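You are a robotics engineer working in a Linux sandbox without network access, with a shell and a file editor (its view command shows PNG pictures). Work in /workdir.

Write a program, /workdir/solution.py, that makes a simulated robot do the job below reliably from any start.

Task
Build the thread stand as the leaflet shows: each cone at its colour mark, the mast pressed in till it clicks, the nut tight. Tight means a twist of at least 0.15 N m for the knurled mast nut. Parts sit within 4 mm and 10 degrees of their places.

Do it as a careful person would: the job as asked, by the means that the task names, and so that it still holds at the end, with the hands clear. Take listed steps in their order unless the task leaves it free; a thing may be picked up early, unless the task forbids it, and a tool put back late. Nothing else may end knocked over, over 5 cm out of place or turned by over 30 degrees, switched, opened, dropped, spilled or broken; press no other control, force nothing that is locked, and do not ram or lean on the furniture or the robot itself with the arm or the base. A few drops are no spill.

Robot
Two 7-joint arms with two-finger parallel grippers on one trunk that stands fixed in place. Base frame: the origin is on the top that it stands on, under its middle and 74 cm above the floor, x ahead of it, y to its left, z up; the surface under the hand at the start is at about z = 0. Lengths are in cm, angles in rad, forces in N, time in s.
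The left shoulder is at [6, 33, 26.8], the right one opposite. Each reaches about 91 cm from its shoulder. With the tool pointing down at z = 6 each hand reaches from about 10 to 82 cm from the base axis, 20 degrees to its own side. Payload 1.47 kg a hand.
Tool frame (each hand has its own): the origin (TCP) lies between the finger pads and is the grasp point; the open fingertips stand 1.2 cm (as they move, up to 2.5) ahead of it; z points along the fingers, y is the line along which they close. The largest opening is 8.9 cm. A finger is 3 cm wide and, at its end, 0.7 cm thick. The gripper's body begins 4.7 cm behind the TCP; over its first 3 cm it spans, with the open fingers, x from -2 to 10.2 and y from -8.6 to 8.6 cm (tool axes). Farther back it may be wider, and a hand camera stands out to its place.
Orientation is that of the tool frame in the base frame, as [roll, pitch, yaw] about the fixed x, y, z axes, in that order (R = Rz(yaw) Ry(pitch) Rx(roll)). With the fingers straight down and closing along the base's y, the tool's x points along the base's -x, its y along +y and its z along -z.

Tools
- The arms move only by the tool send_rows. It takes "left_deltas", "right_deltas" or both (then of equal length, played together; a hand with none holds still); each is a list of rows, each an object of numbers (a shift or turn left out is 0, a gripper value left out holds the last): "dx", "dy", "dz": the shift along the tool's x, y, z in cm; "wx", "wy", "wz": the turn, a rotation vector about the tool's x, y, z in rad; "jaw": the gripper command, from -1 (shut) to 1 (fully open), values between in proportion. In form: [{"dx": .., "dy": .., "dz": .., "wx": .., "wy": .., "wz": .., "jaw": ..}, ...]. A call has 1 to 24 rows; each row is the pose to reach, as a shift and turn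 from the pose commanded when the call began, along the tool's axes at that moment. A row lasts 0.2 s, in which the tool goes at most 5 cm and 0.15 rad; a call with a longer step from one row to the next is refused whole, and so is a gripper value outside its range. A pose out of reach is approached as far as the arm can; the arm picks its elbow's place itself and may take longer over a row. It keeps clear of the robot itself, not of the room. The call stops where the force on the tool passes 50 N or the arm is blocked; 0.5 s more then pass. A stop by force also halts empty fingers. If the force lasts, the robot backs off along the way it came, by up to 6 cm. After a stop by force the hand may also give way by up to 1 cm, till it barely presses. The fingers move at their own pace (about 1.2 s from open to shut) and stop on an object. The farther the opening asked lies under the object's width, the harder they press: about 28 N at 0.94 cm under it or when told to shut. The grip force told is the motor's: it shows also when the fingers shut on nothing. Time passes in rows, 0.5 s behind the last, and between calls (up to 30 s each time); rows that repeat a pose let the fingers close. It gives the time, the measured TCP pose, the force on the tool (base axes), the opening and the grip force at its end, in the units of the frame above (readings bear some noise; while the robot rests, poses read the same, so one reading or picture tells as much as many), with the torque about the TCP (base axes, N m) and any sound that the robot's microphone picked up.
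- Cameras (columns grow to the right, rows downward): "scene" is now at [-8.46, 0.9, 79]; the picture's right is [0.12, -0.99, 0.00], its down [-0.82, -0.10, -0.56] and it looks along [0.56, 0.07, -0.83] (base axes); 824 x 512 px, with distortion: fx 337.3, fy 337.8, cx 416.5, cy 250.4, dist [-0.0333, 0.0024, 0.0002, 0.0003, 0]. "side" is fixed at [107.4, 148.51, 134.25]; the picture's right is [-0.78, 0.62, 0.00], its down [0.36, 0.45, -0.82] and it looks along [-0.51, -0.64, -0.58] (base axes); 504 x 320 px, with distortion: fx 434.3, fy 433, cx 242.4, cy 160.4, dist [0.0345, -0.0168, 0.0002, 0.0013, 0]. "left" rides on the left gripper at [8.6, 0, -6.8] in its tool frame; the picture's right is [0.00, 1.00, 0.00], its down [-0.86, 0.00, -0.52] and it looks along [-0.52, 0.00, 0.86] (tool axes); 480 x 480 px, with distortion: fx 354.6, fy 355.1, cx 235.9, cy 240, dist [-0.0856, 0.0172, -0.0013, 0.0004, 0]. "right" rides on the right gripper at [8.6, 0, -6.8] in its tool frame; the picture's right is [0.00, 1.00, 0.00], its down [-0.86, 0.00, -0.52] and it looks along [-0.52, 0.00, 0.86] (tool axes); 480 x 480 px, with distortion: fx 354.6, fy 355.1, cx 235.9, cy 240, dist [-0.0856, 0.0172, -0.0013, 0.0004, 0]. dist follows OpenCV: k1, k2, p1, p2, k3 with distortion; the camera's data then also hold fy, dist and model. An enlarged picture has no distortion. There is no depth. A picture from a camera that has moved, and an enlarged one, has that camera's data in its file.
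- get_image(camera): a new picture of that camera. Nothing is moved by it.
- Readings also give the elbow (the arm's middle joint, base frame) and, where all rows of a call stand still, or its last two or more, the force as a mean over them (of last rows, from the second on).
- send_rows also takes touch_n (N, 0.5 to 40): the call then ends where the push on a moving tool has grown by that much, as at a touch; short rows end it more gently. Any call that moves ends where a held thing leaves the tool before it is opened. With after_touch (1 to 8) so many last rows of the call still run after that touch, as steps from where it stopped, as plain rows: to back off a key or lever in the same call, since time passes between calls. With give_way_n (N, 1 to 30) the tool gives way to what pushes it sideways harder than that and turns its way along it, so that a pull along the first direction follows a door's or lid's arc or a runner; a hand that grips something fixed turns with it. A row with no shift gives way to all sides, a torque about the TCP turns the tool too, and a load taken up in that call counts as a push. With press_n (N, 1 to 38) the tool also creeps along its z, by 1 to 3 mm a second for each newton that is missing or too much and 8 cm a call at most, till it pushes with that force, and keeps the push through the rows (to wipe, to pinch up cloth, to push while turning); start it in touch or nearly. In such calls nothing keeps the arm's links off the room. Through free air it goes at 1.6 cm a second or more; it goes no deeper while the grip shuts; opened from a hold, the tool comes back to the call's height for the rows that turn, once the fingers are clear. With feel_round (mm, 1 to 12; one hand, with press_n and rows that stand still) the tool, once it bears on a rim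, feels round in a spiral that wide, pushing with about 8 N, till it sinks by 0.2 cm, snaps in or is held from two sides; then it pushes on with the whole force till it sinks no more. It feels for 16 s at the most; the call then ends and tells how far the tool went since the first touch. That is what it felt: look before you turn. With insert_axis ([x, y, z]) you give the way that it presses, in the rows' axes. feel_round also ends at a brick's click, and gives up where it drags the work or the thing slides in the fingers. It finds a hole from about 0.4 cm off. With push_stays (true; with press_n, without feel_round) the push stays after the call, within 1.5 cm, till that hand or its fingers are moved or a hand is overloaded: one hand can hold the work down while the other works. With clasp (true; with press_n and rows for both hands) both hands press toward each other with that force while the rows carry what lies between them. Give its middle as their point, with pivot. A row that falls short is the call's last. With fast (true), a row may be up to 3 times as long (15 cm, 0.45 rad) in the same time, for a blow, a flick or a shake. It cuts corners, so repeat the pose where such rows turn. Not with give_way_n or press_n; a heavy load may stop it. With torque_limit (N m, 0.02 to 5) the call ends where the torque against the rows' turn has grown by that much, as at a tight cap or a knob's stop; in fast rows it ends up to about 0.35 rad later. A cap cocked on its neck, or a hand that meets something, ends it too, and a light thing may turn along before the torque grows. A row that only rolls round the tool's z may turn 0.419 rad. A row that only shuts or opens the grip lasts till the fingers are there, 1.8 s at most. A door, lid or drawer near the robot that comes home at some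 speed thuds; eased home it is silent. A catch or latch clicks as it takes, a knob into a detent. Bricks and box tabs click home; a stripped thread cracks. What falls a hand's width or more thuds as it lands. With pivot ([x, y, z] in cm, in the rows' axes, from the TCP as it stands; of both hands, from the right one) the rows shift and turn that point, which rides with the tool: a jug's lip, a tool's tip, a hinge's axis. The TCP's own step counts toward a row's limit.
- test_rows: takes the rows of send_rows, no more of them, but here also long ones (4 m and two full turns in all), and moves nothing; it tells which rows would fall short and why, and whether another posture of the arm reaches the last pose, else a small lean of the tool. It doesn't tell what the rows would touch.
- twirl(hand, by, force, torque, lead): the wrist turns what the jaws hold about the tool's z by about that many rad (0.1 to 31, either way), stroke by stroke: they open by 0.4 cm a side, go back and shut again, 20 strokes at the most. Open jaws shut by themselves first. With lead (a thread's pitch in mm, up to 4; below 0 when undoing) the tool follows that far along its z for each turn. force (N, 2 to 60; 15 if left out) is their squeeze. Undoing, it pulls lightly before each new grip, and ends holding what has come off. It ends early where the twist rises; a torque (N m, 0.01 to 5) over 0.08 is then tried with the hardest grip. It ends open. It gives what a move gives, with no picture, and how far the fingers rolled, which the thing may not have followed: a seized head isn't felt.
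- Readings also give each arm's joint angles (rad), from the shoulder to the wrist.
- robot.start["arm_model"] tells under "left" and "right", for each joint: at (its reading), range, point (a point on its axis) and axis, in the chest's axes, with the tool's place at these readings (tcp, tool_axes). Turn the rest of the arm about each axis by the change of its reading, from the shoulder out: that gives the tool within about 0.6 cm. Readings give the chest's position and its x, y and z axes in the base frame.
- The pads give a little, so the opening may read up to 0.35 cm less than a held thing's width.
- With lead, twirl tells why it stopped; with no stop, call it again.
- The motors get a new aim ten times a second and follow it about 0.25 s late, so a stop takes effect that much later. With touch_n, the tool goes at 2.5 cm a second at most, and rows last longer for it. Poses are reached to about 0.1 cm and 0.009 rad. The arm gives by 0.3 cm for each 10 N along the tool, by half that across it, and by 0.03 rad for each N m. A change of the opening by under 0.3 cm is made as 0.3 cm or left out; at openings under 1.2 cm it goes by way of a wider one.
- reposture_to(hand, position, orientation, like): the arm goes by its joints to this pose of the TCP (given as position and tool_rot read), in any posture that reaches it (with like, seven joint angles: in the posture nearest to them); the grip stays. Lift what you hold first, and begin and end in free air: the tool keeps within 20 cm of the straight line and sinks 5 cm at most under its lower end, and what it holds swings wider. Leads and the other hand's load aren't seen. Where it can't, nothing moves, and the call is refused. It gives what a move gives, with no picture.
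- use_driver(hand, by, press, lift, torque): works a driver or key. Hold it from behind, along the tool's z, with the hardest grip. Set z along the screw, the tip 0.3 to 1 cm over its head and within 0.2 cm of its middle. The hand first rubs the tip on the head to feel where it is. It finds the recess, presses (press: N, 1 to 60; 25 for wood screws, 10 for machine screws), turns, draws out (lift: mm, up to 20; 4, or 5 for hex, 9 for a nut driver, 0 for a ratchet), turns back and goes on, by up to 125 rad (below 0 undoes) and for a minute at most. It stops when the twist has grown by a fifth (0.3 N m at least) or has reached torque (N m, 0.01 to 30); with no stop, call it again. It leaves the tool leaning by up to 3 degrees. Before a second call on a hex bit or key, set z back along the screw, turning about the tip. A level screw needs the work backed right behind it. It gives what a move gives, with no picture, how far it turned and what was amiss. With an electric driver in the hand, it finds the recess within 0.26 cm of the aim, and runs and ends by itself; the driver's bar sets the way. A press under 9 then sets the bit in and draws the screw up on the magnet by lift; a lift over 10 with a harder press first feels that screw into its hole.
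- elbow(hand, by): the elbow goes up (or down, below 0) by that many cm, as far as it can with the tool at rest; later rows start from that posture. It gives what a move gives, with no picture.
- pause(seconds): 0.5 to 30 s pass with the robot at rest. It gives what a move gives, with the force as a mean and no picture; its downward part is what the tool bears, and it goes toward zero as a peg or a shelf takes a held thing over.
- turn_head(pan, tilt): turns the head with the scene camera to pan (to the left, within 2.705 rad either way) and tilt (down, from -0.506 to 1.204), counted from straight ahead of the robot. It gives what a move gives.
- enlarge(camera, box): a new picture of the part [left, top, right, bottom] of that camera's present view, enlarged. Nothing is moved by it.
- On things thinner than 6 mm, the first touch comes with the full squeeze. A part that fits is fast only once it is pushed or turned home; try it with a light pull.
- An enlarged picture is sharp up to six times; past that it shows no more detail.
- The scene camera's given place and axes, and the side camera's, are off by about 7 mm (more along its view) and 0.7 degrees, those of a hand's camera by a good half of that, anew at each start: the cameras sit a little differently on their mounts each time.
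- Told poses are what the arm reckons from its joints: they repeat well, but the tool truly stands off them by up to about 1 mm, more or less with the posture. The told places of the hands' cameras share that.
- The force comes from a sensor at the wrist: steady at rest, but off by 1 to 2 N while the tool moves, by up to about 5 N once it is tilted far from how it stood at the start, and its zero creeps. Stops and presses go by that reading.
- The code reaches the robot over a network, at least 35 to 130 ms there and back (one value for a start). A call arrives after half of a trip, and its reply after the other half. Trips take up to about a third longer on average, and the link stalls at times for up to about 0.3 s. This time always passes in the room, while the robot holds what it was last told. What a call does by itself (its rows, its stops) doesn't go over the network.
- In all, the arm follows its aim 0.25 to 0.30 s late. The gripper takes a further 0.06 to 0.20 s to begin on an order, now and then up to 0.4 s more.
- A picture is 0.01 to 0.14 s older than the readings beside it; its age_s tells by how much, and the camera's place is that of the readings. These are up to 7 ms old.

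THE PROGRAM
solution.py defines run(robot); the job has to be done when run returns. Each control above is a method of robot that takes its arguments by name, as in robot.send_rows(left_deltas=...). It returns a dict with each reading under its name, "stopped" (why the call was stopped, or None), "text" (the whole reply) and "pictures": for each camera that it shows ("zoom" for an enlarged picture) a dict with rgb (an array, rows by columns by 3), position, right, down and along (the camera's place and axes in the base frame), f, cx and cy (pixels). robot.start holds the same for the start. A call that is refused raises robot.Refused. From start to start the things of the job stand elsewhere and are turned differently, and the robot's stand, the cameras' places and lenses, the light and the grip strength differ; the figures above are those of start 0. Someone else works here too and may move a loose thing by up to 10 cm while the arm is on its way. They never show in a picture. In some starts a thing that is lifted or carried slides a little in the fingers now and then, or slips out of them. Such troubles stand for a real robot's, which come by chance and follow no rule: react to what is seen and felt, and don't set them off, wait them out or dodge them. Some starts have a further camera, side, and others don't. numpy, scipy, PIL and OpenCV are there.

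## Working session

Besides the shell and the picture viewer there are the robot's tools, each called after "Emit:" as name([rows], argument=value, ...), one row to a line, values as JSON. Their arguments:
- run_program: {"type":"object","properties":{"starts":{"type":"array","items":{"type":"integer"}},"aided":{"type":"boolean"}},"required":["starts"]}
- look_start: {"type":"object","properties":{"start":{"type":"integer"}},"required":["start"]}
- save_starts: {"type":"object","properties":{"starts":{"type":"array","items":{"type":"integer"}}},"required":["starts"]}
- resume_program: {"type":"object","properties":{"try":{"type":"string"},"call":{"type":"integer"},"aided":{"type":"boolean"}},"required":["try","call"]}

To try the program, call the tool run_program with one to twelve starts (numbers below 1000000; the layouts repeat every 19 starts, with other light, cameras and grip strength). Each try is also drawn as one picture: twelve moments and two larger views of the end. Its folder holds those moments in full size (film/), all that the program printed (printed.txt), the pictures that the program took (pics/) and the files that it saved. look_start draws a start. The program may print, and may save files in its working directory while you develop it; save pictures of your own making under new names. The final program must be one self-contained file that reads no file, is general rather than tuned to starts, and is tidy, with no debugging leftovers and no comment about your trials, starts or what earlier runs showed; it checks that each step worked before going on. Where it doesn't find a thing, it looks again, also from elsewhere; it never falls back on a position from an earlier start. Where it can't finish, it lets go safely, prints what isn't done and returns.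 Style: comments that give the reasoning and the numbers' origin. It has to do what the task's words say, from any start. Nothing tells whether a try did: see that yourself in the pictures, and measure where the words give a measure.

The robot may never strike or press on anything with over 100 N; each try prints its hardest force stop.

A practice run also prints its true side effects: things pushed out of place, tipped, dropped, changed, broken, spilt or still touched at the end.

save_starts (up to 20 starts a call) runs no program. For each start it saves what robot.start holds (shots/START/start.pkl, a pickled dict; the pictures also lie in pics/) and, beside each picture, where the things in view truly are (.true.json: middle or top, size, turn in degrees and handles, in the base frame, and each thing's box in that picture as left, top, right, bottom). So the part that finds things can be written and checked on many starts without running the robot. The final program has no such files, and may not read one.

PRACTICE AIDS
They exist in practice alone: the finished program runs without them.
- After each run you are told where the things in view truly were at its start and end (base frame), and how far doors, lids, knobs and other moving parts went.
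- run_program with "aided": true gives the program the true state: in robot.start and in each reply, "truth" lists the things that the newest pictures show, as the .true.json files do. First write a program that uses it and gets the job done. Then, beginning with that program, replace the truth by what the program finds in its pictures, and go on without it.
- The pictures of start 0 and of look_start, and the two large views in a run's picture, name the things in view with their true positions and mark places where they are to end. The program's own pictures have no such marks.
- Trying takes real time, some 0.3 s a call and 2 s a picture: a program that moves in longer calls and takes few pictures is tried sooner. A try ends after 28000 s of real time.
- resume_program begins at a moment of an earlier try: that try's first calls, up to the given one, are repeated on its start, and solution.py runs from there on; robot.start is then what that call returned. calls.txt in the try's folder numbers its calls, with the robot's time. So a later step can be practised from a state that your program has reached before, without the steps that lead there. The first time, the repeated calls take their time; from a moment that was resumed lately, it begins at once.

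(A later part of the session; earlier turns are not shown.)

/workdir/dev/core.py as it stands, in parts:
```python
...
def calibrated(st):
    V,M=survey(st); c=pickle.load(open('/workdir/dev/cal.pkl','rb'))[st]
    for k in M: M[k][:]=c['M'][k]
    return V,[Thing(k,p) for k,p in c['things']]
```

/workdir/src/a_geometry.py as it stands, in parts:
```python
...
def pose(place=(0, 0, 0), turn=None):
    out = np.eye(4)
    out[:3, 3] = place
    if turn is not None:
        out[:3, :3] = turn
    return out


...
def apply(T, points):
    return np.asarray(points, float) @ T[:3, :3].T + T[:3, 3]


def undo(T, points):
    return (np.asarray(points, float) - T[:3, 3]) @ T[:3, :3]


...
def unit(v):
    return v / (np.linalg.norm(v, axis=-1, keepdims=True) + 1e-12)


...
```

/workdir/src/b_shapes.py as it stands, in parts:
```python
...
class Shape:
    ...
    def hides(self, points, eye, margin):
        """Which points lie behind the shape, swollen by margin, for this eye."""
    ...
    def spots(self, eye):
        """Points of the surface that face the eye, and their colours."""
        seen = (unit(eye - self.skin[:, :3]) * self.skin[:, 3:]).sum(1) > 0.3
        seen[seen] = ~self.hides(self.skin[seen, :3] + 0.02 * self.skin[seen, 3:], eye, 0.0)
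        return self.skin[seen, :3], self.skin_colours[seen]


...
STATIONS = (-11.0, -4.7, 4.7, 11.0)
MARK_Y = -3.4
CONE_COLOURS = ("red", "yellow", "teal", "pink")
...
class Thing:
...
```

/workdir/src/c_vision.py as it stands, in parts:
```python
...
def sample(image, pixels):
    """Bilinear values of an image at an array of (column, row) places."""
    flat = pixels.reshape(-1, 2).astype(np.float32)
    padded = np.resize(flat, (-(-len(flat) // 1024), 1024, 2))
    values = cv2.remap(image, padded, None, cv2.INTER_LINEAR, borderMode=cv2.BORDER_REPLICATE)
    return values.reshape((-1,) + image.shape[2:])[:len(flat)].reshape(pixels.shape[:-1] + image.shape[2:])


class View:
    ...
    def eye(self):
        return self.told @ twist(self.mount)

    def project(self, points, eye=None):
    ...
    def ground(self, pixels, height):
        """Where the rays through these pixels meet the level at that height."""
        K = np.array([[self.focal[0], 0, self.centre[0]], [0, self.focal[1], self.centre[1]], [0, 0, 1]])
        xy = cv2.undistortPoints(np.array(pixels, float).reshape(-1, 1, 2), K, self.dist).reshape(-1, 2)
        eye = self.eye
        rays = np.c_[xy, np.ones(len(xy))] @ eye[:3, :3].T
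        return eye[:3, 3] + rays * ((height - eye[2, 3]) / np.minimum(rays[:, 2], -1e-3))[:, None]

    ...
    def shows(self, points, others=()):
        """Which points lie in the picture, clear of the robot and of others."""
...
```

View /workdir/tmp/m.jpg

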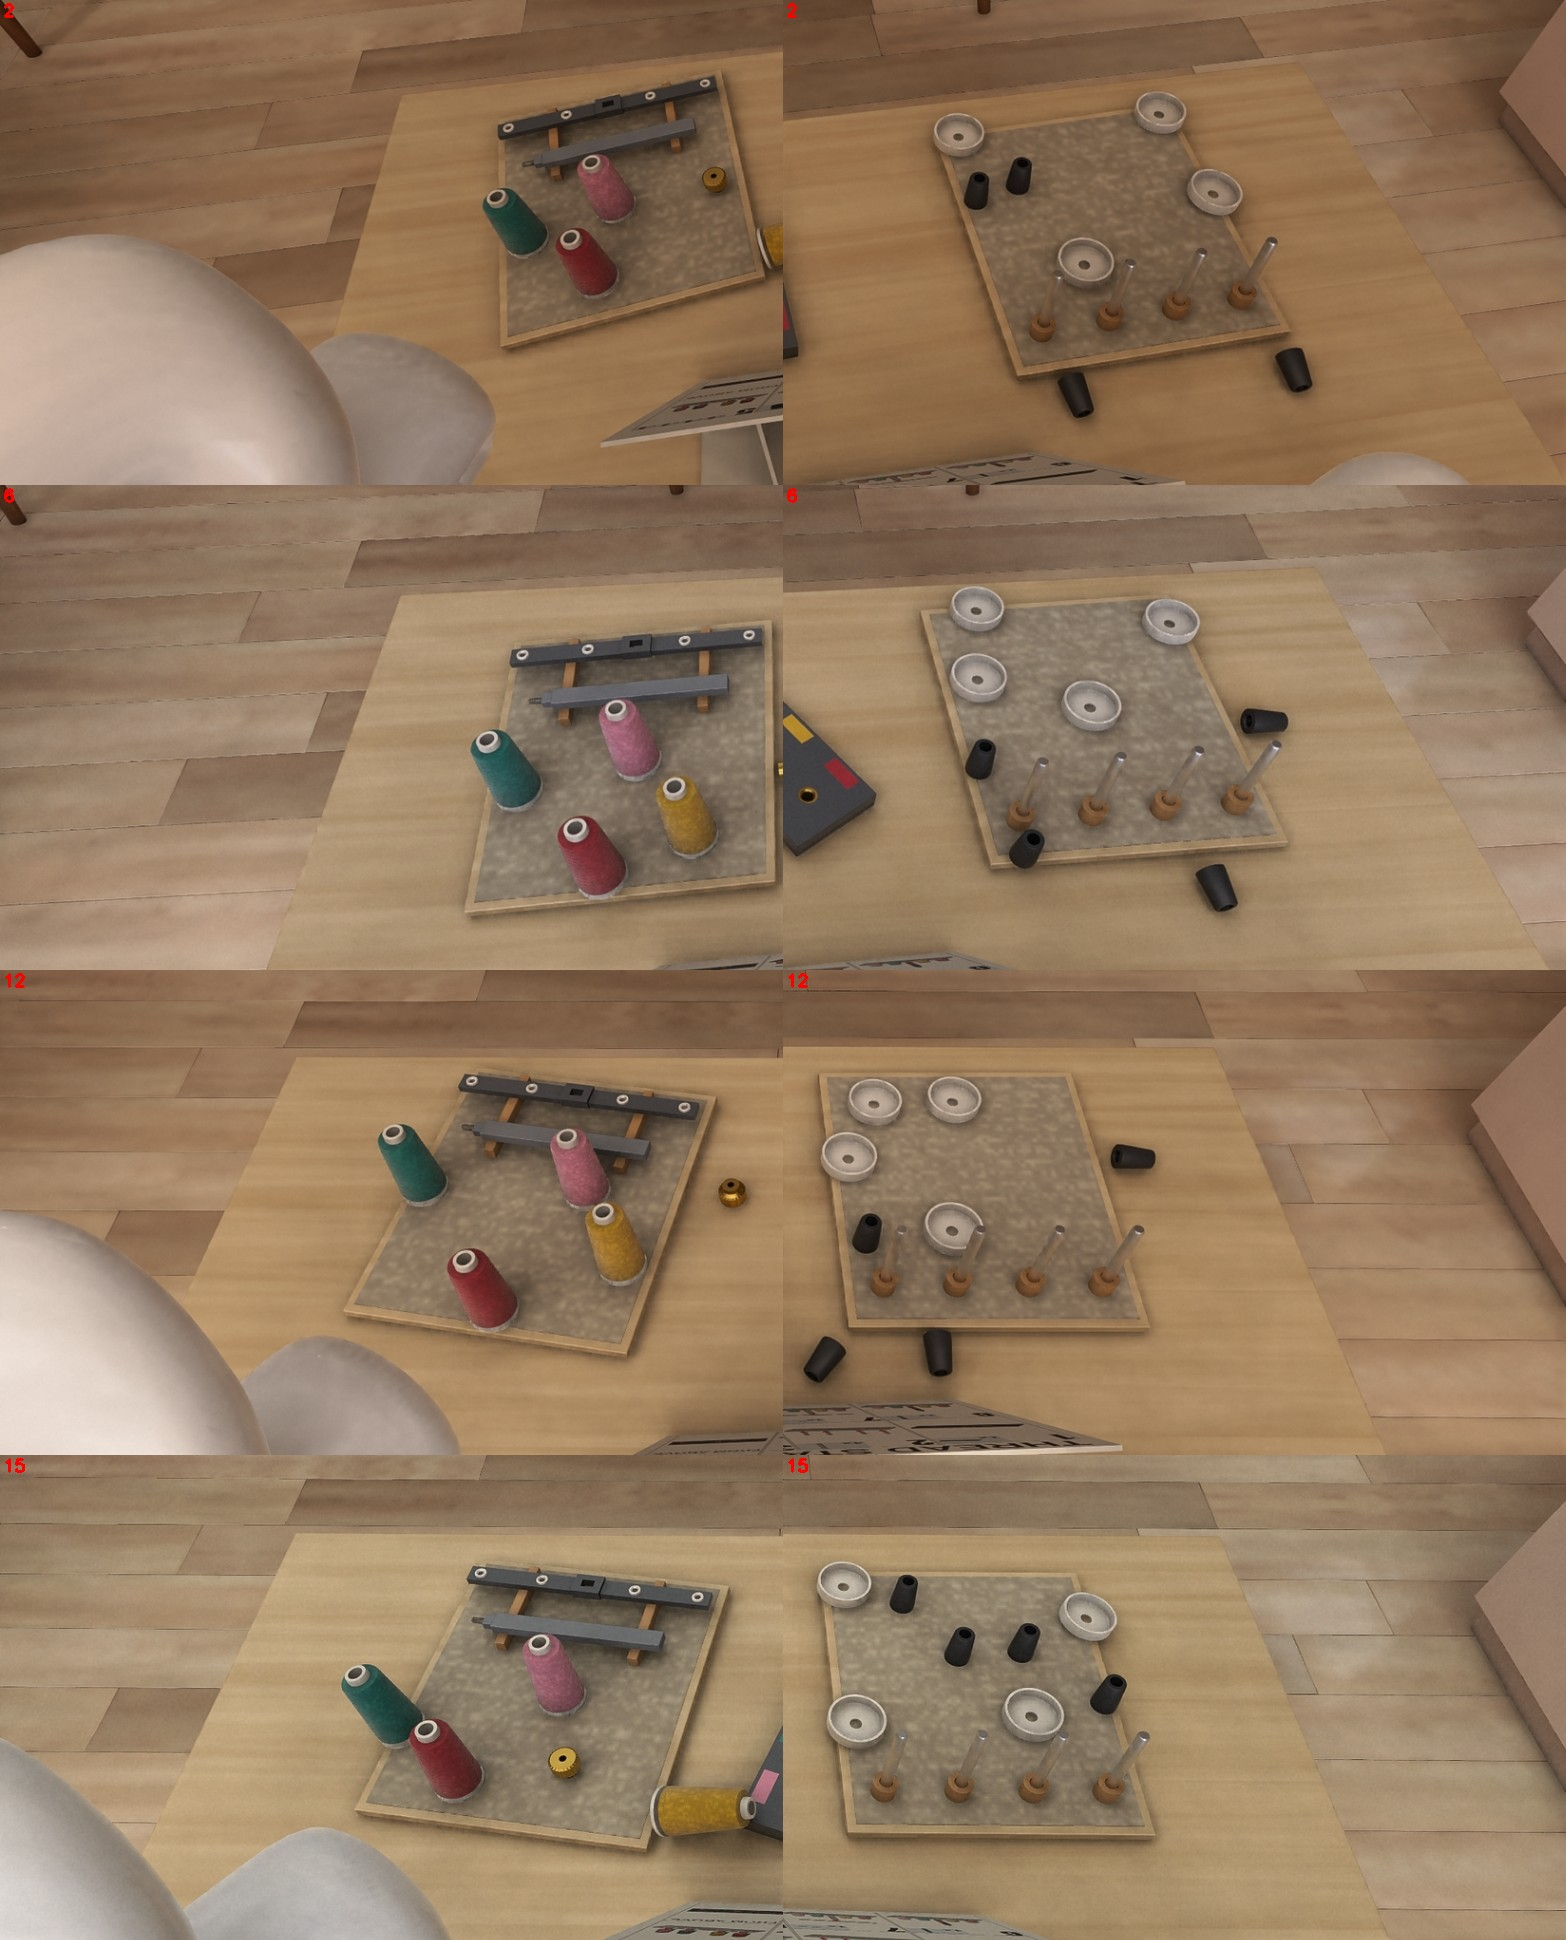

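```bash
cd /workdir && python3 - <<'E'
exec(open('/workdir/dev/core.py').read())
from collections import defaultdict
def tints(v):
    lv=np.log(cv2.GaussianBlur(v.rgb,(0,0),1.0)+10)
    f=np.stack([lv[...,0]-lv[...,1],lv[...,2]-lv[...,1],lv[...,1]],-1)
    g=np.stack(np.meshgrid(np.arange(28,68,1.),np.arange(-70,70,1.),[0]),-1).reshape(-1,3); g=g[v.shows(g)]
    s=sample(f,v.project(g)); w=s[:,0]-s[:,1]; s=s[(w>np.percentile(w,65))&(w<np.percentile(w,92))]
    return f-np.median(s,0),np.median(s,0)
D=defaultdict(list); refs=[]
for st in range(19):
    V,T=calibrated(st)
    for v in V[1:]:
        f,ref=tints(v); refs.append(ref)
        for t in T:
            oth=[o for o in T if o is not t]
            p,c=t.shape.spots(undo(t.pose,v.eye[:3,3])); p=apply(t.pose,p)
            if t.kind=='base':
                p=np.vstack([p,apply(t.pose,[(x,MARK_Y,2.15) for x in STATIONS]+[(1.35,.5,3.5),(-1.35,.5,3.5)])]); c=np.r_[c,['m_'+k for k in CONE_COLOURS],['brass']*2]
            if t.kind=='pin':
                cup=Thing('cup',t.pose); p2,c2=cup.shape.spots(undo(t.pose,v.eye[:3,3])); p2=apply(t.pose,p2); k=~t.shape.hides(undo(t.pose,p2),undo(t.pose,v.eye[:3,3]),.05); c=np.r_[np.where(c=='','pin',c)[p[:,2]>3.5],c2[k]]; p=np.vstack([p[p[:,2]>3.5],p2[k]])
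            ok=v.shows(p,oth)
            for name in set(c[ok]):
                k=ok&(c==name)
                if name=='white' and t.kind!='saucer': continue
                D[name].append(np.median(sample(f,v.project(p[k])),0))
        pins=[t for t in T if t.kind=='pin']; m=np.mean([t.pose[:3,3] for t in pins],0)
        g=m+np.array([[x,y,0] for x in range(4,22,2) for y in range(-8,9,2)]); g=g[v.shows(g,T)]
        if len(g)>20: D['felt']+=list(sample(f,v.project(g))[::8])
        g=np.array([[x,y,0.] for x in (29,66.5) for y in range(-60,60,5)]); g=g[v.shows(g,T)]
        if len(g)>2: D['table']+=list(sample(f,v.project(g)))
print('ref',np.percentile(refs,[2,50,98],axis=0).T)
for k,x in D.items():
    x=np.array(x); print('%-9s'%k,len(x),*[np.percentile(x[:,i],[3,50,97]) for i in range(3)])
E
```

```text
ref [[ 0.12  0.2   0.28]
 [-0.38 -0.31 -0.24]
 [ 4.8   5.    5.25]]
          253 [0.02 0.07 0.12] [-0.51 -0.38 -0.16] [-1.59 -1.28 -0.14]
slate     302 [-0.15 -0.08 -0.01] [0.07 0.19 0.29] [-1.23 -0.68 -0.35]
m_red     240 [0.34 0.7  0.98] [0.27 0.34 0.42] [-1.16 -0.84 -0.4 ]
m_yellow  245 [0.04 0.08 0.1 ] [-0.95 -0.65 -0.27] [-0.06  0.01  0.11]
brass     249 [-0.08  0.08  0.16] [-0.57 -0.46 -0.2 ] [-0.96 -0.23  0.46]
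red       74 [0.38 0.56 0.74] [0.21 0.26 0.33] [-1.48 -1.17 -0.86]
yellow    88 [0.07 0.12 0.16] [-0.7  -0.45 -0.31] [-0.75 -0.48 -0.17]
teal      65 [-0.74 -0.61 -0.38] [0.14 0.19 0.26] [-1.01 -0.71 -0.35]
table     3506 [-0.05 -0.01  0.02] [-0.02  0.01  0.13] [-0.39  0.02  0.16]
m_pink    244 [0.2  0.27 0.32] [0.34 0.39 0.42] [-0.25 -0.16 -0.03]
m_teal    249 [-1.12 -0.81 -0.52] [0.18 0.2  0.22] [-0.36 -0.27 -0.12]
brown     378 [0.08 0.12 0.14] [-0.11 -0.07 -0.01] [-0.68 -0.48 -0.37]
pin       359 [-0.12 -0.03 -0.  ] [0.03 0.09 0.24] [-0.4 -0.3  0.2]
white     382 [-0.12 -0.1  -0.08] [0.16 0.2  0.22] [-0.24  0.09  0.18]
black     248 [-0.14 -0.1  -0.06] [0.14 0.21 0.27] [-1.48 -1.21 -0.9 ]
felt      834 [-0.08 -0.05 -0.03] [0.06 0.11 0.16] [-0.47 -0.17 -0.01]
```

```bash
cd /workdir && python3 - <<'E'
exec(open('/workdir/dev/core.py').read())
def g(st,i,row,pts,z):
    V,T=calibrated(st); p=(np.array(pts,float)-[783*(i==3),485*row])/.95; return V[i].ground(p,z)[:,:2],T
for st,row,R,L,rests in ((12,2,[(820,1074),(1071,1074),(1147,1327),(849,1326)],[(345,1308),(627,1352),(716,1098)],[(527,1077),(491,1147),(652,1092),(622,1164)]),
    (15,3,[(1076,1574),(1154,1833),(848,1832)],[(357,1808),(646,1847),(729,1586)],[(535,1568),(501,1640),(661,1583),(633,1656)]),
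    (6,1,[(921,611),(1286,842),(992,865)],[(466,911),(774,878),(772,622)],[(575,640),(564,715),(706,629),(701,704)])):
    r,T=g(st,3,row,R,1.2); l,_=g(st,1,row,L,1.2); rs,_=g(st,1,row,rests,2.4)
    print(st,'R',r.ravel(),np.linalg.norm(np.diff(r,axis=0),axis=1),'pins',np.array([t.pose[:2,3] for t in T if t.kind=='pin']).ravel())
    u=unit(l[2]-l[1]); w=np.array([-u[1],u[0]]); c=(l[0]+l[2])/2
    print('  L',np.linalg.norm(np.diff(l,axis=0),axis=1),c,np.degrees(np.arctan2(u[1],u[0])),((rs-c)@np.c_[u,w]).ravel())
E
```

```text
12 R [ 64.47 -15.44  64.59 -41.1   35.12 -41.04  35.02 -15.5 ] [25.66 29.47 25.54] pins [ 39.1 -38.   39.1 -31.6  39.1 -25.2  39.  -18.8]
  L [25.7  29.36] [50.29 33.06] -9.085367589974576 [13.25  6.31  3.93  6.42 13.33 -6.77  3.98 -6.66]
15 R [ 62.99 -40.8   33.59 -40.82  33.45 -15.05] [29.4  25.77] pins [ 37.5 -37.6  37.5 -31.2  37.5 -24.8  37.5 -18.4]
  L [25.6  29.58] [48.44 31.4 ] -7.922167269259892 [13.27  6.55  3.9   6.57 13.16 -6.46  3.87 -6.37]
6 R [ 64.78 -24.44  35.81 -50.74  35.1  -25.23] [39.13 25.52] pins [ 39.9 -47.6  39.7 -41.2  39.5 -34.8  39.4 -28.4]
  L [25.61 29.14] [46.64 25.79] 2.7524355263703897 [13.44  6.57  4.12  6.57 13.43 -6.38  3.99 -6.22]
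```

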